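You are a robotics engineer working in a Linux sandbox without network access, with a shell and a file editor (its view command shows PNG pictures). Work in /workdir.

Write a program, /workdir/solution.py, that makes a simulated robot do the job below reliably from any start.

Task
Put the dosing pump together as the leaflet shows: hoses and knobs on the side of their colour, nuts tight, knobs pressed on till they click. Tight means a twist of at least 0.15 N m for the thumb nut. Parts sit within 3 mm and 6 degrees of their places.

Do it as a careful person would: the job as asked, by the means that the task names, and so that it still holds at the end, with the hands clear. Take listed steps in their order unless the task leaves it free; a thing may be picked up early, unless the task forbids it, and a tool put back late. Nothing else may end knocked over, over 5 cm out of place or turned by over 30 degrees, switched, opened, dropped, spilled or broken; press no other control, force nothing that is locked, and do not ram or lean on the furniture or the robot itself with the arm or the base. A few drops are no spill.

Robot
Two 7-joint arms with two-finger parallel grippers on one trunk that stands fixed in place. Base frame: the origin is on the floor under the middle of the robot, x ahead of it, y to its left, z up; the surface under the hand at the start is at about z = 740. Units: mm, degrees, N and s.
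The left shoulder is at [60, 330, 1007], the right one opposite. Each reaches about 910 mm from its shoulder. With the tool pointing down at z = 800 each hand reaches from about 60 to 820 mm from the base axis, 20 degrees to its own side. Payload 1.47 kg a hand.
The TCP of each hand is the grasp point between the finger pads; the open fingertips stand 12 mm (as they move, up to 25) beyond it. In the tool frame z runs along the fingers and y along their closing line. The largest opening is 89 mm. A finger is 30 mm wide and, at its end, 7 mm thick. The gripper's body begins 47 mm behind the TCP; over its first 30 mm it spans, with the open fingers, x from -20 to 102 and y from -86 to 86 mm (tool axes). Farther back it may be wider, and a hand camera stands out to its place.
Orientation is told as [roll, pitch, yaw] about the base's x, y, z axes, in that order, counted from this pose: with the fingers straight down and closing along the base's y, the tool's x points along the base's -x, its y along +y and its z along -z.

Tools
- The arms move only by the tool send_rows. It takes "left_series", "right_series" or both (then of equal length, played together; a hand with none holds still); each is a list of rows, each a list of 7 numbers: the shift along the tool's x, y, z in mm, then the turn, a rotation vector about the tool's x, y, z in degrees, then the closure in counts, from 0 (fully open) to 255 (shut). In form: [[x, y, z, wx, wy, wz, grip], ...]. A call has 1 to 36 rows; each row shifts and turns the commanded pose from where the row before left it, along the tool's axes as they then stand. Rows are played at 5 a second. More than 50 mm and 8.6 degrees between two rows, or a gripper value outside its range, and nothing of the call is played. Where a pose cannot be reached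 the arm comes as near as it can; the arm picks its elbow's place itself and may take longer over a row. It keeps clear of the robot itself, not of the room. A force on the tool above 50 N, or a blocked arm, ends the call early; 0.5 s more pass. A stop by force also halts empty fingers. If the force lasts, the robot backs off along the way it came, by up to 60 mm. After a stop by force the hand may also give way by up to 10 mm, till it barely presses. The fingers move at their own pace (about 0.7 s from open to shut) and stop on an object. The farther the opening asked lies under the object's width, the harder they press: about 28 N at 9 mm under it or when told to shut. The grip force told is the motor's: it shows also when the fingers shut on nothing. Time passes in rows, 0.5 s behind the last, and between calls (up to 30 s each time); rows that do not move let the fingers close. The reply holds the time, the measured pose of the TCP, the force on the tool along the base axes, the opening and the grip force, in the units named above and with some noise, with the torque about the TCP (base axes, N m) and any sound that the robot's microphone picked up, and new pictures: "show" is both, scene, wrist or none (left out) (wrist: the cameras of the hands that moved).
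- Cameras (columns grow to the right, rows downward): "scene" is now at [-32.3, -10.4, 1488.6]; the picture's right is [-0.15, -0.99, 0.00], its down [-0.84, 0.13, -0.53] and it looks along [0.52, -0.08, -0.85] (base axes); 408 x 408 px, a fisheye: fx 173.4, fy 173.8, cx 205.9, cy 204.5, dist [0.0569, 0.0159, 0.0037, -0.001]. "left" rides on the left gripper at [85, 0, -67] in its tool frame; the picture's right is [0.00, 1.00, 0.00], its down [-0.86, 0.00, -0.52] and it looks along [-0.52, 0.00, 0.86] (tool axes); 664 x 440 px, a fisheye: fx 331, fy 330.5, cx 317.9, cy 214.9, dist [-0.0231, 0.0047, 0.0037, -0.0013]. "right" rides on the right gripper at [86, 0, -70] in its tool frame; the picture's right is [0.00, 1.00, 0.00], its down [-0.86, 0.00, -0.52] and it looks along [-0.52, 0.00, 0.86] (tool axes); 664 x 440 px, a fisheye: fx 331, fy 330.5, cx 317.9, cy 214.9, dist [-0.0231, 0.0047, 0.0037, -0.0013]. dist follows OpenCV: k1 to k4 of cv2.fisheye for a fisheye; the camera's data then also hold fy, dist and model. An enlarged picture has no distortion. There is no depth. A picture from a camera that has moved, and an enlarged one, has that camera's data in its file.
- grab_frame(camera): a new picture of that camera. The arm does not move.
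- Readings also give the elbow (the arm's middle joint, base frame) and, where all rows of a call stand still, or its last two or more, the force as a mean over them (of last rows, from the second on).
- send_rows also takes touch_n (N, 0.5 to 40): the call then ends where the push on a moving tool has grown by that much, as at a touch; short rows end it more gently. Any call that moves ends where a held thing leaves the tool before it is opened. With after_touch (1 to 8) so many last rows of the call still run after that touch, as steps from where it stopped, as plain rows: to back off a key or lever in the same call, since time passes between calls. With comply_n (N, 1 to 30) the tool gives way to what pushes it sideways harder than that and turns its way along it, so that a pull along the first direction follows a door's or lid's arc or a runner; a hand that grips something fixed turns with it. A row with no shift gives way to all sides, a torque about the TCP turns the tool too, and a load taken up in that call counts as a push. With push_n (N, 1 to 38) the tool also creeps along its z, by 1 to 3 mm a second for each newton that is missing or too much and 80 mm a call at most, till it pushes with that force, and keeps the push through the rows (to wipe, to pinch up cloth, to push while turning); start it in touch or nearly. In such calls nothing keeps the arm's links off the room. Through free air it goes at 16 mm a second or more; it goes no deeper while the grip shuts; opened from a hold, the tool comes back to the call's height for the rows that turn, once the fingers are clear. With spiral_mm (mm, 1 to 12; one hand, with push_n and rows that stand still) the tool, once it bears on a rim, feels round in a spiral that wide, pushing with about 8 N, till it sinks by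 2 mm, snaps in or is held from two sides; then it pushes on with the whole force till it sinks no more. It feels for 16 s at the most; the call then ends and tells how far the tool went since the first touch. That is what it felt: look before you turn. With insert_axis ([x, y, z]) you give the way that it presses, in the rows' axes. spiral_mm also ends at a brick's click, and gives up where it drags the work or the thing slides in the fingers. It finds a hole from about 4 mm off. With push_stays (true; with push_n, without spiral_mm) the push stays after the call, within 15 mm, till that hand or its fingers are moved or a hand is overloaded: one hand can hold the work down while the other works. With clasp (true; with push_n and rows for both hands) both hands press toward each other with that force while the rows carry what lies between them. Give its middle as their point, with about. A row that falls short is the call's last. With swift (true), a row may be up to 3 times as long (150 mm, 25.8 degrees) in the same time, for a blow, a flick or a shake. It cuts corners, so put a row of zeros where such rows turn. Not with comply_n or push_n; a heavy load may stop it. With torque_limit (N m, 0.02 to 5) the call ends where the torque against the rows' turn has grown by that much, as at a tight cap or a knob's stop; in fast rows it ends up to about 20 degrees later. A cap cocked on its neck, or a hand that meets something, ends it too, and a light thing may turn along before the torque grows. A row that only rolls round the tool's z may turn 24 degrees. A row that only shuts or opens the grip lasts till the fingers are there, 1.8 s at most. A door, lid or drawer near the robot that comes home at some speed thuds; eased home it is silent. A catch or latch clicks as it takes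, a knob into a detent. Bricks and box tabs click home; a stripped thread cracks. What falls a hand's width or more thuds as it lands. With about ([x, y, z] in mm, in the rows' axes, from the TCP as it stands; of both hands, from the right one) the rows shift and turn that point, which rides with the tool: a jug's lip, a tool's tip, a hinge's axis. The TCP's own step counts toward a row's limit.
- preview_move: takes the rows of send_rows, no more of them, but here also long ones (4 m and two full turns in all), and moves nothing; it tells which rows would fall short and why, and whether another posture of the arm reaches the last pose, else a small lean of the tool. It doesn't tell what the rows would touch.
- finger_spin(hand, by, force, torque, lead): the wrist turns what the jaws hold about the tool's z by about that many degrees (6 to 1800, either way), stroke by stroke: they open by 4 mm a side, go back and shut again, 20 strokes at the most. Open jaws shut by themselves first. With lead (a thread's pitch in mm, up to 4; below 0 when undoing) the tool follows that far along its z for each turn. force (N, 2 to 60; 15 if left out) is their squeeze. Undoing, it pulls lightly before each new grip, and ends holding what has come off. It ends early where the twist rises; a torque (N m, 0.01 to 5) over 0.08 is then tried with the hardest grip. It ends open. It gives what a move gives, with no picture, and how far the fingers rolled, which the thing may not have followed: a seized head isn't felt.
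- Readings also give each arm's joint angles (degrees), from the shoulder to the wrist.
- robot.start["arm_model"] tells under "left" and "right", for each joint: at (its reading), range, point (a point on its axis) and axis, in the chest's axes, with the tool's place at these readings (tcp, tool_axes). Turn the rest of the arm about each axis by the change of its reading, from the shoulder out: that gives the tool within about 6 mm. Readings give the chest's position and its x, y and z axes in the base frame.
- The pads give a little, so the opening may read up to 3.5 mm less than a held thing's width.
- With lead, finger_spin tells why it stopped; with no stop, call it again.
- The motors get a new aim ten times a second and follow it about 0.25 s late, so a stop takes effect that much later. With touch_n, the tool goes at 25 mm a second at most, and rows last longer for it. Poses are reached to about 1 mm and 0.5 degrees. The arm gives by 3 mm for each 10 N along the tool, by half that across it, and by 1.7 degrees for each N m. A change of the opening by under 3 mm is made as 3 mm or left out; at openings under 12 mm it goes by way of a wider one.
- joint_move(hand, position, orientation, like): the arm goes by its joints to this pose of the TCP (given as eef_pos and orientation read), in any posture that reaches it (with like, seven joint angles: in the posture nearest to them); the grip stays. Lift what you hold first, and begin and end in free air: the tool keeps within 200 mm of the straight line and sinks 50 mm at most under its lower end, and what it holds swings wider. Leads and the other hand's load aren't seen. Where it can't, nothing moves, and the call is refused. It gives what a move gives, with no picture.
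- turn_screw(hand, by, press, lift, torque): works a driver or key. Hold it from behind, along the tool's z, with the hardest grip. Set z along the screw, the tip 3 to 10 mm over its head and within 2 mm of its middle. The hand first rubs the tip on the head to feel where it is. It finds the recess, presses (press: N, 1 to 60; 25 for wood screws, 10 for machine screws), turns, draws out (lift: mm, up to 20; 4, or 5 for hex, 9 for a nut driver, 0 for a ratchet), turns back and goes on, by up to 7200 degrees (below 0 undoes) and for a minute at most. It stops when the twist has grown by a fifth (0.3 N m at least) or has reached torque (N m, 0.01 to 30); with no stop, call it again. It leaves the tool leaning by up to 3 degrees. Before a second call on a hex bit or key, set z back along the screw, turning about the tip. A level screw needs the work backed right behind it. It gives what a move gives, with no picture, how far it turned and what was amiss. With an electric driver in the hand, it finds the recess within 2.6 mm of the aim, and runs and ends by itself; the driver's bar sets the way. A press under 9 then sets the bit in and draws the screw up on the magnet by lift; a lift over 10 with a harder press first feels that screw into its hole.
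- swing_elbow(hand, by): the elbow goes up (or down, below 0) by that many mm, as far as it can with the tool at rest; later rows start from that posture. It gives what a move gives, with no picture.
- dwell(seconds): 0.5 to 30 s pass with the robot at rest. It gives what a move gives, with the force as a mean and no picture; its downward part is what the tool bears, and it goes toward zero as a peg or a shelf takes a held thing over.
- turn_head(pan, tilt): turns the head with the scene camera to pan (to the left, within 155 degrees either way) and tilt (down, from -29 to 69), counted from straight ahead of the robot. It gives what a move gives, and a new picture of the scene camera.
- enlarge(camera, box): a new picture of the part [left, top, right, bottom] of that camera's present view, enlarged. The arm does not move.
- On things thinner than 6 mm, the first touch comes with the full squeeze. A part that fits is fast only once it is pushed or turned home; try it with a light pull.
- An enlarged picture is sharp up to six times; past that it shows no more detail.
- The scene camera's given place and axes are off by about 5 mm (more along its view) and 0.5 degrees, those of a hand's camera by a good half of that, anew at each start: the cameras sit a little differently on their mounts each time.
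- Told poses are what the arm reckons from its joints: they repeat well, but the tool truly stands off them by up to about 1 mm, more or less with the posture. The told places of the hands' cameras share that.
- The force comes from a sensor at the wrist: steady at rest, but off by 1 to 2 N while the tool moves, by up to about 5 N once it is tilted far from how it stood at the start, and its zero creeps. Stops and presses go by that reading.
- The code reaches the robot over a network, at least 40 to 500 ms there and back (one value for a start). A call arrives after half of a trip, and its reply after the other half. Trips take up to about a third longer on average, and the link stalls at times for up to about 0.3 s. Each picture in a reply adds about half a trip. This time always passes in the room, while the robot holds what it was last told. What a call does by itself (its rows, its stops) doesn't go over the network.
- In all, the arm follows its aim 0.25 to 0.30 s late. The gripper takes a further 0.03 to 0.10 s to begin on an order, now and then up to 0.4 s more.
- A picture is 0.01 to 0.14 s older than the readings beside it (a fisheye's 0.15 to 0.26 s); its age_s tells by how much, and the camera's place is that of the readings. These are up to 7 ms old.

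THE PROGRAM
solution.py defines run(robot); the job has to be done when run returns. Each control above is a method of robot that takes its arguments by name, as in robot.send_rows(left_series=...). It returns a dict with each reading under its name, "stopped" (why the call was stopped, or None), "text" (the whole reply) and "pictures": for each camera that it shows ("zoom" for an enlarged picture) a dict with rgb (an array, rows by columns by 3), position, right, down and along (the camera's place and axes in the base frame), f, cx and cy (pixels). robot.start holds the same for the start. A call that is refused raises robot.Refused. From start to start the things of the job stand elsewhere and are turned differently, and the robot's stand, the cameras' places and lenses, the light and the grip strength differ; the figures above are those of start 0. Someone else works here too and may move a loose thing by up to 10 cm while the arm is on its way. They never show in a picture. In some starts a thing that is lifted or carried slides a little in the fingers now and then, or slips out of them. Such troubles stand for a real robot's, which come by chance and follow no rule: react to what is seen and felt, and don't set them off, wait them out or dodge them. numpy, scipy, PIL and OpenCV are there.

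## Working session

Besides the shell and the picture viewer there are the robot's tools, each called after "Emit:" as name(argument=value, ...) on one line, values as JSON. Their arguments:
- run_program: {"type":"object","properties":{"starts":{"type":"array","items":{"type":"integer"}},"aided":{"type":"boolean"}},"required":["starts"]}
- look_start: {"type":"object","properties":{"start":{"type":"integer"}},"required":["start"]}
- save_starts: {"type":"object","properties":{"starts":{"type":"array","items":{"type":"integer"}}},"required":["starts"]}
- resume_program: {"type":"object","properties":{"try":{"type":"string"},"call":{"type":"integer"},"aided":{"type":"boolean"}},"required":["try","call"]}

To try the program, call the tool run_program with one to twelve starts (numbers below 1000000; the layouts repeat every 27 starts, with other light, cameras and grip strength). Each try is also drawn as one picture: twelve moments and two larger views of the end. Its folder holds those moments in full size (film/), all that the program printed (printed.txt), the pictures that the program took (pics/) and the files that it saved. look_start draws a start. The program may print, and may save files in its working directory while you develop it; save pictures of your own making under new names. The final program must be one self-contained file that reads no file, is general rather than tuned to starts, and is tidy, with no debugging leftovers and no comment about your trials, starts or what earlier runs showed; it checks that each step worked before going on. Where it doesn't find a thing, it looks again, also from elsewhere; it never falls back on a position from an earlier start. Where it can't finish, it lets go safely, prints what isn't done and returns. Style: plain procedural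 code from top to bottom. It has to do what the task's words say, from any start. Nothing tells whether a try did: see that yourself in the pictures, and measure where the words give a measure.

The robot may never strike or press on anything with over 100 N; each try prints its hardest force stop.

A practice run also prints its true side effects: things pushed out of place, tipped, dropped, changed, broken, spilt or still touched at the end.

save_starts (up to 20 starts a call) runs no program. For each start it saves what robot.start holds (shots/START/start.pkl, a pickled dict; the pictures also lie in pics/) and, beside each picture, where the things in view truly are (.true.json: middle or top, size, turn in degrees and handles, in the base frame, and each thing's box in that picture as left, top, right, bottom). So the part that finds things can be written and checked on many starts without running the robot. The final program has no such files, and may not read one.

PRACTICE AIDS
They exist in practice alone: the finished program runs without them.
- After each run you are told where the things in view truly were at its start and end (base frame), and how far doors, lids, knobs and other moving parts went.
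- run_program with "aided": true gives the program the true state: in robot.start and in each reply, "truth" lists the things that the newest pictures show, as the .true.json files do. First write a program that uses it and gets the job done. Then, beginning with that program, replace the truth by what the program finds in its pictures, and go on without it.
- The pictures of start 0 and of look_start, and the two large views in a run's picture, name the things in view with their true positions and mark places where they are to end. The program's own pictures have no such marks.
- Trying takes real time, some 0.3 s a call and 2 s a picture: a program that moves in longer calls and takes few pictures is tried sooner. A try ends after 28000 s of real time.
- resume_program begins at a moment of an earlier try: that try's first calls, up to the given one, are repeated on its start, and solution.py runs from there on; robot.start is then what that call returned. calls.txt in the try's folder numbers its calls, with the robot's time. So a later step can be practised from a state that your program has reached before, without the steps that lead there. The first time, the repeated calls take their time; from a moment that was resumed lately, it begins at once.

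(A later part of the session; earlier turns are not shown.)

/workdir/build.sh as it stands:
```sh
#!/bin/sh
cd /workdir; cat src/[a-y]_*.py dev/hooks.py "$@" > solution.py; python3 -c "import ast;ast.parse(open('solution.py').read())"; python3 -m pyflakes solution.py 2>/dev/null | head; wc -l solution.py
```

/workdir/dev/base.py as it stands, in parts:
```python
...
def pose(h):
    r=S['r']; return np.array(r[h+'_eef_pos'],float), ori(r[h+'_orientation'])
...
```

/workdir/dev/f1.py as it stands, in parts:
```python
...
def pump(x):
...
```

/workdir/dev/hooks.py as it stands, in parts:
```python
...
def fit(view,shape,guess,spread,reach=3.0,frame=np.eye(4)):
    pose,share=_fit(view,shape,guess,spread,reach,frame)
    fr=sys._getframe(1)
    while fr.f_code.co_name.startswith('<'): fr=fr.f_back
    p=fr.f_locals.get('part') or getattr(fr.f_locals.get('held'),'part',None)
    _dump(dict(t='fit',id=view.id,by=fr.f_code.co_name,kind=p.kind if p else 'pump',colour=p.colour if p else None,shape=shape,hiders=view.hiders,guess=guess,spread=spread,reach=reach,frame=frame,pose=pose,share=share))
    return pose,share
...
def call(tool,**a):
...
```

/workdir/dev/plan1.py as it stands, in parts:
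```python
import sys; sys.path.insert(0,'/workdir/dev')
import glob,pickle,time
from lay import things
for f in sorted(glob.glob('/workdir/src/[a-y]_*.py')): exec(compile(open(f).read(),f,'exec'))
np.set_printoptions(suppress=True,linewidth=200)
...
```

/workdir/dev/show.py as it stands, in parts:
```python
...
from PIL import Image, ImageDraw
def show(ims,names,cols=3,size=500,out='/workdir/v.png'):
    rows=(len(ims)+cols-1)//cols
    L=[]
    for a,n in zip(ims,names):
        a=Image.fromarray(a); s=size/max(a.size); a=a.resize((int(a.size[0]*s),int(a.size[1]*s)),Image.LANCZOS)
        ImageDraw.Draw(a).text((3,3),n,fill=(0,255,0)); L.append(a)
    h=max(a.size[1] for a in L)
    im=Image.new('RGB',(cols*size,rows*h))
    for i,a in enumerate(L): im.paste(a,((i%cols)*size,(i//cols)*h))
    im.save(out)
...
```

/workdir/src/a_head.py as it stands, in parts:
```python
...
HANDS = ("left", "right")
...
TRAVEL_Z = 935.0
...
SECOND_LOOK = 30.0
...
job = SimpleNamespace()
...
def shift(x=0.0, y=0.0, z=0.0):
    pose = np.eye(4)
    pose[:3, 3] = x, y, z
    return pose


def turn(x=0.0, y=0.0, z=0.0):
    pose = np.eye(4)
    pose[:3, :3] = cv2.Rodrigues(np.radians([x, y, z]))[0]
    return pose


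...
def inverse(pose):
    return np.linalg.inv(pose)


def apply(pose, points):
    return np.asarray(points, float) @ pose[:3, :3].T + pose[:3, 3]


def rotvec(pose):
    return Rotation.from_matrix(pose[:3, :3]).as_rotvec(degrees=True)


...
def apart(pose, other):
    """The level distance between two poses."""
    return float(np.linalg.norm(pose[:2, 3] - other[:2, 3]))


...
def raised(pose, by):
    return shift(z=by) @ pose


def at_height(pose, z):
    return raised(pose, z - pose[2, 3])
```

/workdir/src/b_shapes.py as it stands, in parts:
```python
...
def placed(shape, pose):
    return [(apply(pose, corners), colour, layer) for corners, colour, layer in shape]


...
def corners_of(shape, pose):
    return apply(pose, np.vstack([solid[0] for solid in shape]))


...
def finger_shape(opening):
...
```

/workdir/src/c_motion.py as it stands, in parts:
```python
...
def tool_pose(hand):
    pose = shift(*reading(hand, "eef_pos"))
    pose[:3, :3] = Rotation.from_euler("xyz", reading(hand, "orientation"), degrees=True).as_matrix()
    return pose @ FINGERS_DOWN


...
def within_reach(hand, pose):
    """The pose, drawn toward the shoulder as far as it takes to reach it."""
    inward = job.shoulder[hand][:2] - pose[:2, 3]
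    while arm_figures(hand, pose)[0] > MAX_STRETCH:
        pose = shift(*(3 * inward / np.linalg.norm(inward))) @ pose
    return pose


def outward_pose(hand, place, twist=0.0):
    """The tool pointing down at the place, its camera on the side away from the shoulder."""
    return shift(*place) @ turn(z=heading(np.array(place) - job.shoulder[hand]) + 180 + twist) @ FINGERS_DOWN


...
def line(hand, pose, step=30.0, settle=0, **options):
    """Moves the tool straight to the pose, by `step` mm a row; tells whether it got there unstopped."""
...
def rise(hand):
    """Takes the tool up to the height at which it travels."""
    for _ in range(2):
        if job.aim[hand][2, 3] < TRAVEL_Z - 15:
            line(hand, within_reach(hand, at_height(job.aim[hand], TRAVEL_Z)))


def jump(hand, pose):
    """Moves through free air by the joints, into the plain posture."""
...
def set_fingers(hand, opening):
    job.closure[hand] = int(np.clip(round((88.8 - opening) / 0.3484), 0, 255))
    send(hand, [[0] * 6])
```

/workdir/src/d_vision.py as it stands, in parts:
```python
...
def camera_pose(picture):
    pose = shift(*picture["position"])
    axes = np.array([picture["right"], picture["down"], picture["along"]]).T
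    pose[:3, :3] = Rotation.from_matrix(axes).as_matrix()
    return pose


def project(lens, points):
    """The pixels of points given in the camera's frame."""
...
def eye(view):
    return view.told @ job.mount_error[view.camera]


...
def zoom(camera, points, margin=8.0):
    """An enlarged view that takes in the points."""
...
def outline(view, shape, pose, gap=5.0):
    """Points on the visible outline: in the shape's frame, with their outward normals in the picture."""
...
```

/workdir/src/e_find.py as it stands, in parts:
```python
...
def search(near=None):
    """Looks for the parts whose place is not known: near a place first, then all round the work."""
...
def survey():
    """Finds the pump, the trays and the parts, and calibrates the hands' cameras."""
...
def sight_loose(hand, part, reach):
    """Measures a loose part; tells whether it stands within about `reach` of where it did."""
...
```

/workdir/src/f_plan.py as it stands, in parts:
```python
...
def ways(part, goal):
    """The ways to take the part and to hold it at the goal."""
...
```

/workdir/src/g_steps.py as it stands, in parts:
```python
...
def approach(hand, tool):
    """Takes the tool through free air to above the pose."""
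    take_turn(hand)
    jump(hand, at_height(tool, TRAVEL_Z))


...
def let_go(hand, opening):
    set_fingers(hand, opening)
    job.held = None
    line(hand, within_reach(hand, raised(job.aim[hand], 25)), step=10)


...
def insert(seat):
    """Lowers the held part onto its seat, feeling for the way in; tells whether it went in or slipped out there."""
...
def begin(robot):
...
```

```bash
cd /workdir; cat > dev/rp.py <<'E'
import sys; sys.path.insert(0,'/workdir/dev')
import glob,pickle,time
for f in sorted(glob.glob('/workdir/src/[a-y]_*.py')): exec(compile(open(f).read(),f,'exec'))
np.set_printoptions(suppress=True,linewidth=200)
def note(*a): pass
job.mount_error={}
def load(run):
    V={};F=[]
    with open(run+'/views.pkl','rb') as f:
        while True:
            try: o=pickle.load(f)
            except EOFError: break
            o['run']=run
            if o['t']=='view': V[o['id']]=o
            else: o['v']=V[o['id']]; F.append(o)
    return V,F
def mkview(o,hiders=None):
    rgb=cv2.imdecode(np.frombuffer(o['jpg'],np.uint8),1)[...,::-1]
    lens=dict(o['lens'],rgb=rgb); job.mount_error[o['camera']]=o['err']
    v=SimpleNamespace(camera=o['camera'],lens=lens,told=camera_pose(lens),rgb=rgb.astype(np.float32)*o['balance'],planes={},tool=o['tool'],hiders=[])
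    v.hiders=list(hiders) if hiders is not None else (placed(finger_shape(o['opening']),o['tool']) if o['tool'] is not None else [])
    return v
def draw(v,shape,pose,text='',size=460,crop=None):
    im=np.clip(255*(v.rgb/np.percentile(v.rgb,98))**.7*.9,0,255).astype(np.uint8).copy()
    if shape is not None:
        for pts,n,c in outline(v,shape,pose):
            for p in project(v.lens,apply(inverse(eye(v))@pose,pts)): cv2.circle(im,tuple((p*16).astype(int)),14,(0,255,0),-1,cv2.LINE_AA,4)
    if crop: im=im[crop[1]:crop[3],crop[0]:crop[2]]
    im=cv2.resize(im,(size,size),interpolation=cv2.INTER_AREA)
    cv2.putText(im,text,(5,size-8),0,.5,(255,255,0),1,cv2.LINE_AA)
    return im
def sheet(ims,cols=4,out='/workdir/v.png'):
    while len(ims)%cols: ims.append(np.zeros_like(ims[0]))
    cv2.imwrite(out,np.vstack([np.hstack(ims[i:i+cols]) for i in range(0,len(ims),cols)])[...,::-1])
def six(T): return np.r_[T[:3,3],rotvec(T)].round(2)
def show(f,size=460): return draw(mkview(f['v'],f['hiders']),f['shape'],f['pose'],f"{f['run'][-7:]} #{f['id']} {f['by'][6:]} {f['share']:.2f}",size)
E
cat > dev/r1.py <<'E'
exec(open('/workdir/dev/rp.py').read())
ims=[]
for s in (79,56):
    V,F=load(f'runs/015_start{s}')
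    C=[f for f in F if f['by']=='calibrate']
    for f in C:
        print(s,f['id'],f['reach'],six(inverse(f['v']['pump'])@f['pose']),round(f['share'],2))
    ims+=[show(f) for f in C[1:8:2]]
sheet(ims)
E
python3 dev/r1.py
```

```text
79 10 8 [-0.32  8.95  1.22 -0.02  0.22  0.12] 0.81
79 10 1 [-0.27  9.06  1.09 -0.16  0.14  0.03] 0.91
79 13 8 [ 0.25  1.11  0.61 -0.38 -0.1   0.03] 0.77
79 13 1 [ 0.24  1.11  0.62 -0.42 -0.1   0.03] 0.77
79 16 8 [ 6.77  5.32  1.34  0.02 -0.08 -0.01] 0.83
79 16 1 [ 6.77  5.32  1.34  0.03 -0.08 -0.  ] 0.83
79 19 8 [ 3.43  0.44  1.06 -0.21 -0.22  0.06] 0.81
79 19 1 [ 3.43  0.44  1.06 -0.23 -0.23  0.06] 0.81
79 30 8 [7.26 0.7  1.6  0.09 0.1  0.08] 0.76
79 30 1 [7.26 0.7  1.6  0.1  0.1  0.08] 0.76
79 33 8 [ 0.21  0.2   1.47 -0.26  0.08  0.07] 0.93
79 33 1 [ 0.21  0.2   1.47 -0.28  0.08  0.07] 0.93
79 36 8 [ 4.01 -5.69  2.   -0.   -0.35  0.09] 0.82
79 36 1 [ 4.01 -5.7   1.99 -0.01 -0.36  0.1 ] 0.82
79 39 8 [-0.28 -2.51  1.75 -0.25 -0.15  0.12] 0.83
79 39 1 [-0.28 -2.52  1.74 -0.27 -0.15  0.12] 0.83
56 10 8 [ 6.18 -3.13 -3.8  -0.45 -0.01 -0.04] 0.89
56 10 1 [ 6.18 -3.12 -3.79 -0.51 -0.01 -0.04] 0.89
56 13 8 [-1.93  0.67 -3.77 -0.3  -0.15 -0.06] 0.88
56 13 1 [-1.93  0.67 -3.76 -0.35 -0.15 -0.06] 0.88
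56 16 8 [-1.76 -8.42 -3.58  0.06  0.09 -0.05] 0.88
56 16 1 [-1.75 -8.42 -3.58  0.05  0.09 -0.05] 0.88
56 19 8 [-4.36 -2.59 -3.71  0.17 -0.15 -0.04] 0.87
56 19 1 [-4.36 -2.59 -3.71  0.18 -0.16 -0.04] 0.87
56 30 8 [ 0.79  0.28  6.82 -0.11  0.03 -0.04] 0.88
56 30 1 [ 0.79  0.27  6.82 -0.12  0.03 -0.04] 0.88
56 33 8 [ 1.75  1.41  6.86  0.   -0.02 -0.06] 0.77
56 33 1 [ 1.75  1.41  6.86  0.   -0.02 -0.06] 0.76
56 36 8 [ 0.23  1.4   6.78 -0.01 -0.06 -0.06] 0.82
56 36 1 [ 0.23  1.4   6.78 -0.01 -0.06 -0.06] 0.82
56 39 8 [ 1.6   1.68  6.73  0.01 -0.08 -0.02] 0.84
56 39 1 [ 1.6   1.68  6.73  0.01 -0.08 -0.02] 0.84
```

View /workdir/v.png

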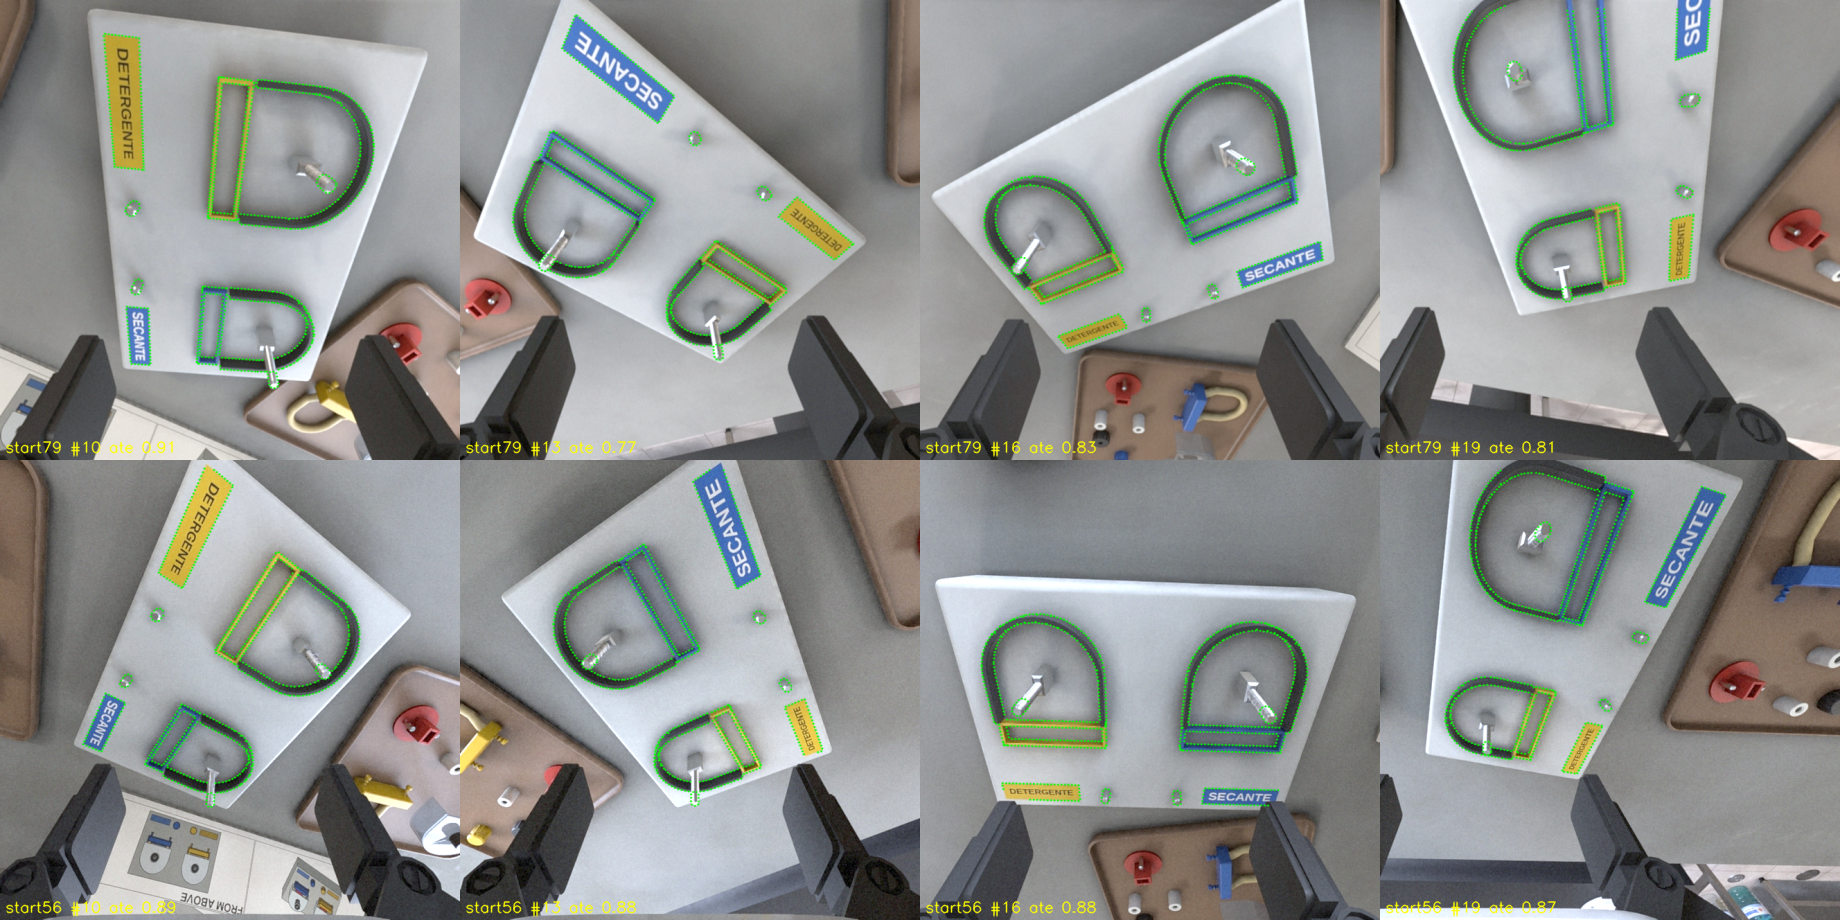

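```bash
cd /workdir; cat > dev/ins.py <<'E'
import sys,re,glob
pat=sys.argv[2] if len(sys.argv)>2 else 'spiral'
for f in sorted(glob.glob(sys.argv[1]+'/log.txt')):
    for blk in re.split(r'\n(?=\[\d+\|\d+\] == )',open(f).read())[1:]:
        if not re.search(pat,blk): continue
        L=[l for l in blk.split('\n') if '   >' not in l]
        o=f.split('/')[1][-7:]+' '+re.sub(r'\s+',' ',L[0].replace('== install ',''))[:34].split(' [')[0]+' '
        for l in L[1:]:
            w=l.split('] ',1)[-1]; w=re.sub(r'\s+',' ',w).replace('[ ','[').replace(', ',' ')
            if w.startswith('held'): o+='\n     H'+w.split(' ',2)[2].split(')')[0][1:]+' '+' '.join(re.findall(r'\] ([\d.]+)\)',w)[1:])
            elif w.startswith('pump'): o+=' P'+w[5:].split(']')[0]+']'
            elif w.startswith(('lined','down','spiral')): o+=' '+w[0].upper()+'['+w.split('[')[1].split(']')[0]+']'
            elif w.startswith(('LOST','put','blocked')): o+=' '+w
        print(o)
E
python3 dev/ins.py 'runs/015_start[567][1-9]' 'spiral' | grep -v -A1 "knob" | cut -c1-220 | awk '/start55/{skip=1} /start5[67]|start[67]/{skip=0} !skip' | head -90
```

```text
start56 [238|149] roller blue right 
     H[-1.3 0.7 0.4] [0.9 -0.0] 0.84 0.39 0.22 0.61 P[-0.02 -1.26 0.16] L[-0.14 -0.34 44.02] D[-0.28 -0.67 21.12] S[-1.04 -0.35 -0.23] P[-0.27 0.05 0.25]
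start56 [314|199] hose blue right 
     H[0.1 0.6 0.2] [3.2 0.0] 0.86 0.85 0.16 0.48 P[-0.01 -0.05 -0.13] L[-0.15 -0.27 23.73] D[0.29 0.12 8.53] S[-1.26 -0.78 0.03] P[0.04 0.15 0.12]
start56 [850|369] knob yellow left 
     H[-1.4 -1.0 1.6] [0.3 -0.0] 0.76 0.76 0.2 0.49 P[-0.01 0.58 -0.16] L[-0.14 0.51 15.71] D[-0.2 0.3 8.81] S[-0.32 0.35 1.51] P[-0.3 -0.52 0.01]
start56 [898|398] knob blue right 
     H[-2.0 0.7 1.4] [-0.2 0.0] 0.83 0.32 0.26 0.83 P[0.31 1.04 0.16] L[-0.34 0.11 15.24] D[0.15 0.2 8.84] S[-0.34 -0.29 1.34] P[-0.05 0.26 -0.07]
start57 [182|115] roller yellow left 
     H[-1.6 0.7 0.6] [0.3 -0.0] 0.89 0.16 0.23 0.45 P[0.15 -0.07 -0.04] L[0.04 -0.23 43.88] D[-0.82 -0.51 21.18] S[-1.68 3.12 14.94] S[-2.41 1.75 -0.29] P[-0.11 1.16 -0.05]
start57 [275|166] roller yellow right 
     H[-0.4 -0.2 0.4] [0.6 -0.0] 0.97 0.38 0.31 0.42 P[0.09 0.21 -0.05] L[-0.08 0.06 44.09] D[0.33 0.34 13.8 ] S[1.31 0.05 -0.14] P[-0.11 0.03 0.05]
start57 [344|215] hose yellow left 
     H[-0.9 0.2 -0.2] [4.1 -0.0] 0.79 0.48 0.21 0.66 P[1.6 -0.85 0.43] L[0.38 -0.21 24.36] D[-0.25 -0.08 5.16] S[-0.86 4.1 0.16] P[-0.6 3.88 -0.23]
start57 [400|241] cover yellow left 
     H[-1.7 -0.0 0.4] [-1.0 1.0] 0.47 0.28 0.29 0.49 P[0.17 -0.18 0.1 ] L[-0.19 0.16 29.2 ] D[-0.36 -0.62 26.3 ] S[-2.36 0.38 0.2 ] P[-0.03 0. -0.01]
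start57 [875|362] knob yellow left 
     H[-1.2 0.6 0.2] [-2.0 -0.0] 0.86 0.48 0.47 0.86 P[-0.1 0.01 0.38] L[-0.08 -0.84 14.96] D[-0.68 -0.4 8.67] S[-0.47 -0.23 1.58] P[0.03 0.01 -0.11]
start61 [150|82] rotor blue left 
     H[-1.8 0.7 0.4] [0.4 0.0] 0.79 0.23 0.34 0.67 P[0.5 -1.29 0.22] L[0.7 -0.14 55.63] D[-0.48 0.6 19.03] S[-1.38 0.8 0.23] P[0.05 0.25 -0.29]
start61 [198|108] roller blue left 
     H[-1.8 0.7 0.5] [0.3 0.0] 0.96 0.28 0.22 0.54 P[0.25 -0.12 0.15] L[-0.19 0.03 44.25] D[0.07 -0.01 21.37] S[-2.65 0.35 -0.12] P[-0.11 -0.15 0.03]
start61 [240|133] roller blue left 
     H[2.8 0.7 -2.9] [-2.5 -0.0] 0.5 0.33 0.26 0.67 P[-0.25 0.02 0.06] L[-0.13 0.19 44.16] D[-0.03 0.88 24.55] S[-1.32 0.14 4.78] S[-1.59 -2.42 4.61]
     H[-3.8 -0.3 4.7] [-4.3 -0.0] 0.96 0.76 0.35 0.54 P[-0.8 -1.84 -0.13] L[-0.02 -3.87 38.76] D[0.46 -3.16 24.16] S[-5.26 -4.96 17.5 ] S[-4.6 -11.69 10.08]
     H[-3.9 -0.2 4.3] [-6.3 -0.0] 0.86 0.39 0.41 0.36 P[0.13 -0.06 0.14] L[0.51 0.29 43.96] D[0.87 0.52 23.06] S[-1.82 0.16 6.46] S[-2.72 -1.63 4.42] put down [0.9 0.1 1.2]
start61 [374|173] roller blue left 
     H[3.4 0.8 -4.2] [-0.5 0.0] 0.53 0.4 0.35 0.53 P[-0.48 -2.09 0.01] L[-0.28 0.17 44.27] D[0.83 -0.25 12.69] S[0.71 -1.85 0.16] P[0.1 -0.14 -0.2 ]
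start61 [580|296] cover blue left 
     H[-0.2 0.0 -0.8] [-0.2 -0.7] 0.34 0.51 0.24 0.35 P[-0.55 0.11 -0.36] L[-0.21 -0.11 29.65] D[-0.13 0.18 21.85] S[1.6 1.73 -2.65] P[0.09 0.3 0.21]
start61 [1063|417] knob yellow left 
     H[-0.8 0.7 -0.5] [-2.1 -0.0] 0.81 0.54 0.14 0.82 P[0.46 0.35 -0.15] L[-0.28 0.07 14.56] D[-0.45 0.68 8.38] S[-1.34 -0.03 0.44] P[-0.13 -0.09 -0.11]
start62 [351|203] hose yellow left 
     H[0.6 1.0 2.0] [1.0 0.0] 0.65 0.68 0.7 0.12 P[-0.11 -0.09 -0.23] L[0.29 0.52 24.57] D[-0.4 0.61 5.97] S[-1.35 -1.41 0.07] P[0.39 -1.71 0.55]
start62 [407|228] hose blue right 
     H[0.4 -0.5 0.4] [0.5 0.0] 0.66 1.0 0.21 0.43 P[2.52 0.53 -0.65] L[-0.18 0.1 24.13] D[0.41 -0.03 5.23] S[1.4 -3.34 -1.28] P[0.7 -3.45 0.33]
start66 [300|181] roller blue right 
     H[-1.2 -0.1 0.5] [0.8 0.0] 0.95 0.26 0.29 0.47 P[-0.48 1.72 0.19] L[0.04 0.12 44.08] D[-0.2 -0.11 11.79] S[1.28 -2.41 -0.66] P[2.28 -0.93 -0.31]
start66 [934|400] knob yellow left 
     H[0.1 0.0 1.2] [0.6 0.0] 0.85 0.84 0.18 0.86 P[0.19 -0.1 0.08] L[0.06 0.38 14.83] D[-0.24 -0.08 8.23] S[-0.54 -0.38 1.03] P[0.1 -0. 0.08]
start69 [198|115] roller blue left 
     H[5.2 -0.1 -5.2] [3.8 -0.0] 0.6 0.63 0.34 0.19 P[-0.32 -0.12 0.46] L[-0.34 0.13 43.97] D[-0.38 0.76 21.09] S[-3.6 -3.31 14.3 ] S[-2.13 1.4 -0.68] P[0.19 -0.01 0.3 ]
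start69 [248|141] roller yellow right 
     H[0.1 -0.1 0.4] [-0.2 0.0] 0.65 0.35 0.23 0.46 P[-1.23 0.35 -0.46] L[0.5 0.23 43.65] D[0.28 0.24 21.05] S[0.75 0.86 -0.49] P[1.61 0.72 0.05]
start69 [331|191] hose blue right 
     H[0.5 -0.1 -0.5] [-1.4 -0.0] 0.9 0.86 0.46 0.77 P[-0.08 -0.22 -0.17] L[-0.1 0.03 23.8 ] D[-0.13 -0.42 6.1 ] S[-0.5 0.27 0.1 ] P[-0.19 -0.21 -0.16]
start69 [376|216] hose yellow left 
     H[0.4 0.6 -0.1] [0.5 0.0] 0.21 0.15 0.45 0.2 P[-1.1 0.43 0.28] L[0.54 -0.25 24.89] D[-0.33 -0.71 12.39] S[-2.33 2.65 0.12] P[-0.2 0.26 -0.07]
start69 [946|397] knob blue right 
     H[-0.8 -0.0 0.8] [-1.7 -0.0] 0.73 0.73 0.45 0.73 P[0.17 -0.29 -0.17] L[-0.06 0.3 14.58] D[0.23 -0.1 8.47] S[-1.12 -0.78 1.28] P[-1.48 -0.51 0.09]
start69 [998|426] knob yellow left 
     H[1.3 -0.2 1.0] [1.0 0.0] 0.81 0.81 0.44 0.32 P[-1.1 0.46 -0.05] L[0.02 -0.1 15.26] D[-0.09 -0.01 8.36] S[0.11 0.3 1.09] P[-0.27 0.1 0.05]
start79 [96|59] rotor yellow right 
     H[-0.9 -0.2 -0.7] [0.2 -0.0] 0.9 0.3 0.43 0.9 P[-0.99 -0.16 0.05] L[0.01 0.05 55.95] D[0.44 0.61 18.55] S[-1.37 -0.8 -0.65] P[-1.64 -0.75 -0.38]
start79 [172|108] roller blue left 
     H[1.7 -0.0 -0.6] [-0.1 -0.0] 0.78 0.78 0.26 0.52 P[-0.11 -0.13 0.08] L[0.1 0.21 43.83] D[-0.16 0.36 21.03] S[-0.61 -1.53 -0.94] P[1.53 -0.15 -0.2 ]
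start79 [220|133] roller blue left 
     H[0.9 -0.0 0.1] [0.7 0.0] 0.83 0.83 0.25 0.4 P[-0.37 0.24 0.44] L[-0.32 0.19 43.78] D[0.42 -0.7 14.78] S[2.8 1.39 -0.36] P[0.45 -0.01 -0.1 ]
start79 [357|231] hose yellow left 
     H[-0.2 0.0 0.9] [2.4 0.0] 0.93 0.93 0.26 0.57 P[-0.86 -1.23 -0.13] L[0.55 -0.39 24.25] D[0.22 -0.54 4.95] S[-1.26 1.75 0.76] P[-1.28 1.85 0.14]
start79 [850|377] knob yellow left 
     H[0.5 -0.1 0.3] [-0.8 -0.0] 0.55 0.55 0.1 0.51 P[0.08 0.1 0.21] L[-0.02 -0.51 15.27] D[-0.35 -0.08 8.07] S[-0.47 0.46 1.27] P[-0.72 0.28 -0.31]
start79 [894|406] knob blue right 
     H[-2.7 -0.1 0.9] [0.4 0.0] 0.84 0.09 0.13 0.84 P[0.97 0.77 -0.22] L[0.15 0.11 14.6 ] D[-0.02 0.21 8.8 ] S[-0.85 -0.3 1.91] P[-0.89 -0.72 0.3 ]
```

```bash
cd /workdir; cat > dev/r2.py <<'E'
exec(open('/workdir/dev/rp.py').read())
from collections import defaultdict
R=defaultdict(list)
for run in sorted(glob.glob('runs/015_start*')):
    V,F=load(run); seen=set(); o=defaultdict(str); last=None
    for f in F:
        if f['by']=='sight_loose': last=f
        if f['by']=='sight_held' and last is not None:
            v=f['v']; T=v['tool']; pads=f['frame']
            d=(inverse(T)@f['pose']@pads)[:3,3]-(inverse(T)@f['guess']@pads)[:3,3]
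            o[v['camera']]+=f"{f['kind'][:3]} {d[0]:.1f},{d[1]:.1f},{d[2]:.1f} {f['share']:.2f}| "; last=None
    for h in o: print(run[-7:],h[0],o[h][:330])
E
python3 dev/r2.py
```

```text
start55 r rot 4.0,-0.5,-4.7 0.26| rol 1.4,-0.1,-1.9 0.78| rol 4.7,-0.1,-4.2 0.49| rol 1.6,-0.1,-1.5 0.68| hos -0.5,-0.0,0.7 1.00| 
start55 l rot 0.8,0.2,0.7 0.74| rol 0.6,0.3,1.2 0.58| rol 1.3,-0.9,-0.9 0.49| hos 0.2,-0.0,2.2 0.87| hos 0.1,0.0,0.8 0.61| hos 0.1,0.0,0.1 0.55| hos 0.1,0.1,1.4 0.27| hos -0.1,0.5,-2.0 0.93| hos -0.1,-0.0,-1.8 0.57| hos 0.0,-0.0,-0.0 0.21| hos -0.2,-0.2,-0.4 0.59| hos 0.0,0.0,-0.0 0.53| hos -0.0,-0.1,-0.1 0.55| 
start56 r rot -0.1,0.7,0.4 0.78| rol -1.3,0.7,0.4 0.84| rol -1.5,0.7,0.4 0.68| hos 0.1,0.6,0.2 0.86| cov 0.8,0.6,-0.6 0.61| nut -2.5,0.8,1.5 0.89| kno -2.0,0.7,1.4 0.83| 
start56 l rot -1.1,-1.1,-0.1 0.76| rol 0.3,-1.0,-0.5 0.50| rol 0.2,-0.9,-0.3 0.49| hos 0.1,0.3,-0.4 0.52| cov 0.5,-0.8,0.3 0.50| nut -2.1,-1.0,1.7 0.79| kno -1.4,-1.0,1.6 0.76| 
start57 r rot 0.4,-0.3,-0.2 0.88| rol 0.8,-0.3,-0.8 0.78| rol -0.4,-0.2,0.4 0.97| hos 0.2,-0.2,0.0 0.29| cov 1.1,-0.2,0.3 0.60| nut -1.5,-0.3,1.0 0.91| kno -1.3,-0.3,1.3 0.83| 
start57 l rot 0.2,0.6,0.2 0.80| rol -1.4,0.7,0.9 0.92| rol -1.6,0.7,0.6 0.89| hos -0.9,0.2,-0.2 0.79| cov -1.7,-0.0,0.4 0.47| nut -3.3,0.6,1.7 0.81| kno -1.2,0.6,0.2 0.86| 
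start61 r rot 3.6,-0.5,-2.8 0.33| rol -0.3,0.0,0.7 0.96| rol -0.0,0.0,0.3 0.83| hos 0.1,0.0,-0.0 0.25| cov 1.3,-0.2,-0.1 0.66| nut -1.7,0.1,1.5 0.93| kno -1.1,0.0,1.6 0.91| 
start61 l rot -1.8,0.7,0.4 0.79| rol -1.8,0.7,0.5 0.96| rol 2.8,0.7,-2.9 0.50| rol 3.4,0.8,-4.2 0.53| hos -2.9,0.5,2.5 0.82| cov -0.2,0.0,-0.8 0.34| nut -3.6,0.7,1.4 0.83| kno -0.8,0.7,-0.5 0.81| 
start62 r rot -0.2,-0.4,0.0 0.87| rot 0.2,-0.4,0.4 0.91| rol -0.7,-0.4,0.7 0.93| rol 0.2,-0.5,0.1 0.86| rol 0.0,-0.4,0.2 1.00| hos 0.4,-0.5,0.4 0.66| cov 0.6,-0.5,-0.5 0.85| nut -1.4,-0.4,1.4 0.89| kno -1.6,-0.5,1.7 0.86| 
start62 l rol 3.4,1.0,-2.3 0.66| hos 0.6,1.0,2.0 0.65| cov 1.3,1.1,-0.2 0.74| nut -0.6,1.1,1.4 0.80| kno -0.2,1.0,1.4 0.90| 
start66 r rot -0.5,-0.2,-0.7 0.93| rol -1.2,-0.1,0.5 0.95| rol -0.9,-0.2,0.2 0.85| hos 0.5,-0.4,-0.0 0.57| cov -0.1,-0.4,-0.5 0.59| nut -2.5,-0.2,1.4 0.94| kno -1.9,-0.2,1.5 0.91| 
start66 l rot 0.7,-0.0,0.1 0.80| rol 4.9,-0.0,-3.2 0.68| rol 0.9,-0.0,0.1 0.90| hos 0.3,-0.0,0.7 0.53| cov 2.6,0.0,-1.0 0.72| nut -0.3,-0.0,1.3 0.86| kno 0.1,0.0,1.2 0.85| 
start69 r rot -0.1,-0.1,0.5 0.87| rol 0.1,-0.1,0.4 0.65| rol -0.7,-0.0,0.5 0.79| hos 0.5,-0.1,-0.5 0.90| hos -0.1,0.2,-2.5 0.55| cov 1.2,-0.2,0.3 0.64| nut -1.9,-0.0,2.1 0.87| kno -0.8,-0.0,0.8 0.73| 
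start69 l rot 1.0,-0.2,0.7 0.78| rol 3.3,-0.3,-4.3 0.45| rol 5.2,-0.1,-5.2 0.60| hos 0.4,0.6,-0.1 0.21| cov 0.7,-0.3,0.9 0.65| nut 4.6,-0.2,-2.9 0.67| kno 1.3,-0.2,1.0 0.81| 
start79 r rot -0.9,-0.2,-0.7 0.90| rol -2.0,-0.1,-0.2 0.88| rol -0.8,-0.1,-0.9 0.78| hos -0.0,0.0,-1.1 0.50| cov -0.0,0.0,-1.2 0.70| nut -2.8,-0.1,1.0 0.84| kno -2.7,-0.1,0.9 0.84| 
start79 l rot 0.3,-0.1,-0.1 0.80| rol 1.7,-0.0,-0.6 0.78| rol 0.9,-0.0,0.1 0.83| hos -0.2,0.0,0.9 0.93| cov 2.2,-0.1,-1.3 0.62| nut -0.3,-0.0,1.3 0.81| kno 0.5,-0.1,0.3 0.55| 
```

```bash
cd /workdir; cat > dev/e10.py <<'E'
def probe(tag,hand,part,hold,fingers=True):
    view=zoom(hand,corners_of(part.shape,tool_pose(hand)@hold))
    pads=inverse(hold)@shift(z=18)
    p,s=fit(view,part.shape,view.tool@hold,[1,1,1,0,0.3,0],1.5,pads)
    d=(inverse(view.tool)@p@pads)[:3,3]-[0,0,18]
    note(tag,part.kind,d.round(2),'perp',round(.735*d[0]+.68*d[2],2),s,'tool-vs-view',np.round((inverse(tool_pose(hand))@view.tool)[:3,3],2),rotvec(inverse(tool_pose(hand))@view.tool).round(2),'tool',tool_pose(hand)[:3,3],'aim',job.aim[hand][:3,3].round(1))
def run(robot):
    begin(robot); survey()
    for kind in ('rotor','roller','nut'):
      for hand in HANDS:
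        part=min([p for p in job.loose if p.kind==kind],key=lambda p:apart(p.pose,shift(*job.shoulder[hand])))
        way=min([w for w in ways(part,part.pose) if w.hand==hand],key=lambda w:w.cost)
        part.pose=part.pose@turn(z=way.spin)
        approach(hand,part.pose@way.grip); set_fingers(hand,way.opening); sight_loose(hand,part,5)
        line(hand,within_reach(hand,raised(part.pose@way.grip,SECOND_LOOK)),step=20,settle=3); sight_loose(hand,part,1.5)
        call('dwell',seconds=1); sight_loose(hand,part,1.5)
        line(hand,part.pose@way.grip,step=3,touch_n=5,settle=1)
        hold=inverse(tool_pose(hand))@part.pose
        probe('open',hand,part,hold)
        set_fingers(hand,0); probe('shut',hand,part,hold)
        line(hand,raised(job.aim[hand],30),step=12,settle=2); probe('up',hand,part,hold)
        back=job.aim[hand]
        rise(hand); jump(hand,outward_pose(hand,[*job.pump[:2,3],TRAVEL_Z],40)); call('dwell',seconds=1); probe('far',hand,part,hold)
        jump(hand,at_height(back,TRAVEL_Z)); line(hand,back); line(hand,raised(back,-32),step=3,touch_n=4); let_go(hand,way.opening)
E
./build.sh dev/e10.py; head -5 runs/015_start79/calls.txt
```

```text
1253 solution.py
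1 3.3 s joint_move
2 6.8 s joint_move
3 7.9 s turn_head
4 8.0 s enlarge
5 12.1 s joint_move
```

Emit:
run_program(starts=[79], aided=true)

```text
start 79: the program ran to its end; ended at 271 s after 186 calls; force stops 0; side effects: none; picture: runs/016_start79/film.png
truly, at the start (base frame, mm): dosing pump middle [669.0, 69.0, 792.0], turned 31.0 degrees; pump rotor middle [665.0, 270.0, 756.0], turned -90.0 degrees; pump roller middle [645.0, 335.0, 753.0], turned -90.0 degrees; pump roller middle [695.0, 335.0, 753.0], turned -90.0 degrees; yellow pump hose middle [782.0, 285.0, 755.0], turned -90.0 degrees; pump cover middle [785.0, 400.0, 765.0], turned -90.0 degrees; pump rotor middle [670.0, -155.0, 756.0], turned -93.0 degrees; pump roller middle [646.0, -219.0, 753.0], turned -93.0 degrees; pump roller middle [696.0, -222.0, 753.0], turned -93.0 degrees; blue pump hose middle [786.0, -177.0, 755.0], turned -93.0 degrees; pump cover middle [782.0, -292.0, 765.0], turned -93.0 degrees; thumb nut middle [650.0, 385.0, 750.0], turned -90.0 degrees; yellow speed knob middle [685.0, 435.0, 753.0], turned -90.0 degrees; thumb nut middle [648.0, -269.0, 750.0], turned -93.0 degrees; blue speed knob middle [680.0, -321.0, 753.0], turned -93.0 degrees
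truly, at the end (base frame, mm): dosing pump middle [669.0, 69.0, 792.0], turned 31.0 degrees; pump rotor middle [665.0, 270.0, 756.0], turned -90.0 degrees; pump roller middle [645.0, 335.0, 753.0], turned -90.0 degrees; yellow pump hose middle [782.0, 285.0, 755.0], turned -90.0 degrees; pump cover middle [785.0, 400.0, 765.0], turned -90.0 degrees; pump rotor middle [671.0, -156.0, 756.0], turned -94.0 degrees; pump roller middle [647.0, -219.0, 753.0], turned -93.0 degrees; pump roller middle [696.0, -222.0, 753.0], turned -93.0 degrees; blue pump hose middle [786.0, -177.0, 755.0], turned -93.0 degrees; pump cover middle [782.0, -292.0, 765.0], turned -93.0 degrees; thumb nut middle [649.0, -270.0, 750.0], turned -94.0 degrees; blue speed knob middle [680.0, -321.0, 753.0], turned -93.0 degrees; brown rinse aid tray middle [731.0, -234.0, 746.0], turned -93.0 degrees; spray rose middle [690.0, -555.0, 754.0], turned -90.0 degrees; furred cartridge middle [820.0, -545.0, 764.0], turned -90.0 degrees; white parts tray middle [750.0, -630.0, 746.0], turned -90.0 degrees
```

```bash
cd /workdir; grep -v -E "found|   >" runs/016_start79/log.txt | cut -c1-220
```

```text
[12|7] spot pump 0.72 0.79 [669.6  63.6 793.4]
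[30|19] calib left [-1.74 -4.14  0.97  0.02 -0.19  0.06  1.8   4.86  0.01 -0.14 -0.02 -0.08] 33.31
[40|27] spot pump 0.78 0.86 [665.5  68.8 791.9]
[58|39] calib right [ 3.41  2.49  1.67  0.24  0.1  -0.16  3.6  -1.22  0.02 -0.04 -0.05  0.2 ] 24.46
[76|47] loose rotor 5 [-2.07  2.27  0.  ] 0.0 0.95
[78|49] loose rotor 1.5 [0.38 0.15 0.  ] -0.1 0.95
[80|51] loose rotor 1.5 [-0.02 -0.04  0.  ] 0.0 0.96
[83|53] open rotor [ 0.64 -0.89 -0.1 ] perp 0.4 0.87 tool-vs-view [-0.42  0.99  0.35] [0.03 0.1  0.07] tool [664.5 269.8 774.7] aim [664.3 270.  774. ]
[84|55] shut rotor [ 0.65 -0.42  0.03] perp 0.5 0.88 tool-vs-view [-0.42  0.95  0.35] [0.05 0.1  0.07] tool [664.5 269.8 774.9] aim [664.3 270.  774. ]
[86|57] up rotor [ 0.59 -0.43  0.08] perp 0.49 0.88 tool-vs-view [-0.31  0.58  0.26] [0.03 0.11 0.07] tool [664.2 269.8 804.5] aim [664.3 270.  804. ]
[92|61] far rotor [ 0.57 -0.43  0.13] perp 0.51 0.83 tool-vs-view [-1.57  0.26  0.18] [-0.05  0.22  0.08] tool [669.3  69.3 935.1] aim [669.3  69.6 935. ]
[111|71] loose rotor 5 [ 0.21 -1.33  0.  ] -3.5 0.94
[114|73] loose rotor 1.5 [ 0.26 -0.25  0.  ] 0.1 0.96
[116|75] loose rotor 1.5 [0.06 0.01 0.  ] -0.0 0.96
[119|77] open rotor [-0.84  0.23 -0.46] perp -0.93 0.92 tool-vs-view [ 0.63 -0.29  0.59] [-0.01  0.13  0.02] tool [ 670.6 -154.7  774.1] aim [ 670.2 -154.9  774. ]
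[120|79] shut rotor [-0.78 -0.38 -0.22] perp -0.72 0.88 tool-vs-view [ 0.64 -0.21  0.59] [0.   0.13 0.02] tool [ 670.7 -154.7  774.2] aim [ 670.2 -154.9  774. ]
[122|81] up rotor [-0.7  -0.36 -0.3 ] perp -0.72 0.86 tool-vs-view [ 0.5  -0.32  0.25] [0.02 0.1  0.01] tool [ 670.7 -154.6  804.4] aim [ 670.2 -154.9  804. ]
[129|85] far rotor [-0.63 -0.36 -0.39] perp -0.73 0.81 tool-vs-view [0.68 0.46 0.44] [-0.18  0.13  0.02] tool [636.7  48.1 935.1] aim [636.7  48.2 935. ]
[148|95] loose roller 5 [ 3.11 -0.29  0.  ] 0.0 0.99
[151|97] loose roller 1.5 [-1.58  0.63  0.  ] 0.0 0.99
[153|99] loose roller 1.5 [ 0.07 -0.05  0.  ] 0.0 0.99
[156|101] open roller [ 1.27 -0.18 -0.07] perp 0.89 0.93 tool-vs-view [-1.67  0.46  0.11] [-0.06  0.27  0.01] tool [636.4 335.5 777.6] aim [635.7 335.  777.4]
[157|103] shut roller [ 0.98 -0.62  0.37] perp 0.97 0.88 tool-vs-view [-1.65  0.56  0.23] [-0.06  0.28  0.01] tool [636.4 335.6 777.8] aim [635.7 335.  777.4]
[159|105] up roller [ 1.47 -0.64 -0.29] perp 0.88 0.73 tool-vs-view [-1.67  0.44  0.41] [-0.04  0.27  0.01] tool [635.8 335.8 807.8] aim [635.7 335.  807.4]
[164|109] far roller [ 1.38 -0.64 -0.21] perp 0.87 0.71 tool-vs-view [-1.49  0.11  0.05] [-0.07  0.23  0.04] tool [669.6  69.3 934.8] aim [669.3  69.6 935. ]
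[181|119] loose roller 5 [0.42 2.32 0.  ] 0.0 1.0
[184|121] loose roller 1.5 [-0.01 -0.58  0.  ] 0.0 1.0
[185|123] loose roller 1.5 [0.02 0.04 0.  ] 0.0 1.0
[188|125] open roller [-1.38 -0.28 -0.29] perp -1.21 0.84 tool-vs-view [0.9  0.22 0.72] [-0.13  0.18  0.06] tool [ 638.6 -218.4  777.6] aim [ 638.2 -218.6  777.4]
[190|127] shut roller [-1.52 -0.24 -0.2 ] perp -1.26 0.77 tool-vs-view [0.88 0.21 0.7 ] [-0.13  0.27  0.07] tool [ 638.5 -218.4  777.4] aim [ 638.2 -218.6  777.4]
[191|129] up roller [-1.06 -0.19 -0.78] perp -1.31 0.63 tool-vs-view [0.9  0.29 0.62] [-0.13  0.18  0.07] tool [ 639.  -218.3  808.3] aim [ 638.2 -218.6  807.4]
[197|133] far roller [-1.24 -0.17 -0.54] perp -1.28 0.79 tool-vs-view [0.78 0.63 0.43] [-0.15  0.09  0.04] tool [636.6  47.7 935. ] aim [636.7  48.2 935. ]
[215|143] loose nut 5 [-1.09 -1.82  0.  ] -0.0 0.77
[217|145] loose nut 1.5 [-0.58  0.23  0.  ] -0.0 0.78
[219|147] loose nut 1.5 [-0.15  0.08  0.  ] -0.0 0.84
[222|149] open nut [-0.23 -0.18  0.95] perp 0.47 0.85 tool-vs-view [-1.3   0.22  0.2 ] [-0.02  0.23  0.05] tool [649.  384.1 771.2] aim [649.4 384.9 770.8]
[224|151] shut nut [-0.44  0.79  1.07] perp 0.41 0.8 tool-vs-view [-1.19  0.2   0.21] [-0.11  0.24  0.06] tool [649.  384.1 771.3] aim [649.4 384.9 770.8]
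[225|153] up nut [-0.69  0.79  1.28] perp 0.37 0.87 tool-vs-view [-1.29  0.54  0.32] [-0.03  0.24  0.04] tool [649.  384.1 801.3] aim [649.4 384.9 800.8]
[230|157] far nut [-0.71  0.78  1.29] perp 0.35 0.89 tool-vs-view [-1.25  0.1   0.71] [-0.05  0.2   0.08] tool [668.9  69.8 935.2] aim [669.3  69.6 935. ]
[246|167] loose nut 5 [-1.15 -2.39  0.  ] -0.0 0.74
[248|169] loose nut 1.5 [0.12 0.17 0.  ] -0.0 0.88
[250|171] loose nut 1.5 [-0.01 -0.01  0.  ] -0.0 0.87
[253|173] open nut [-2.28 -0.38  0.21] perp -1.54 0.8 tool-vs-view [0.8  0.07 0.88] [-0.13  0.22  0.04] tool [ 649.  -268.8  771.1] aim [ 649.  -268.6  770.8]
[254|175] shut nut [-2.34  0.12  0.3 ] perp -1.51 0.82 tool-vs-view [0.81 0.17 0.9 ] [-0.13  0.23  0.04] tool [ 649.  -268.8  771.1] aim [ 649.  -268.6  770.8]
[256|177] up nut [-3.05  0.08  0.9 ] perp -1.63 0.95 tool-vs-view [0.8  0.39 0.98] [-0.11  0.22  0.02] tool [ 648.8 -268.9  801.2] aim [ 649.  -268.6  800.8]
[262|181] far nut [-2.96  0.09  0.84] perp -1.6 0.87 tool-vs-view [0.77 0.32 0.66] [-0.19  0.14  0.04] tool [637.2  47.5 934.9] aim [636.7  48.2 935. ]
```

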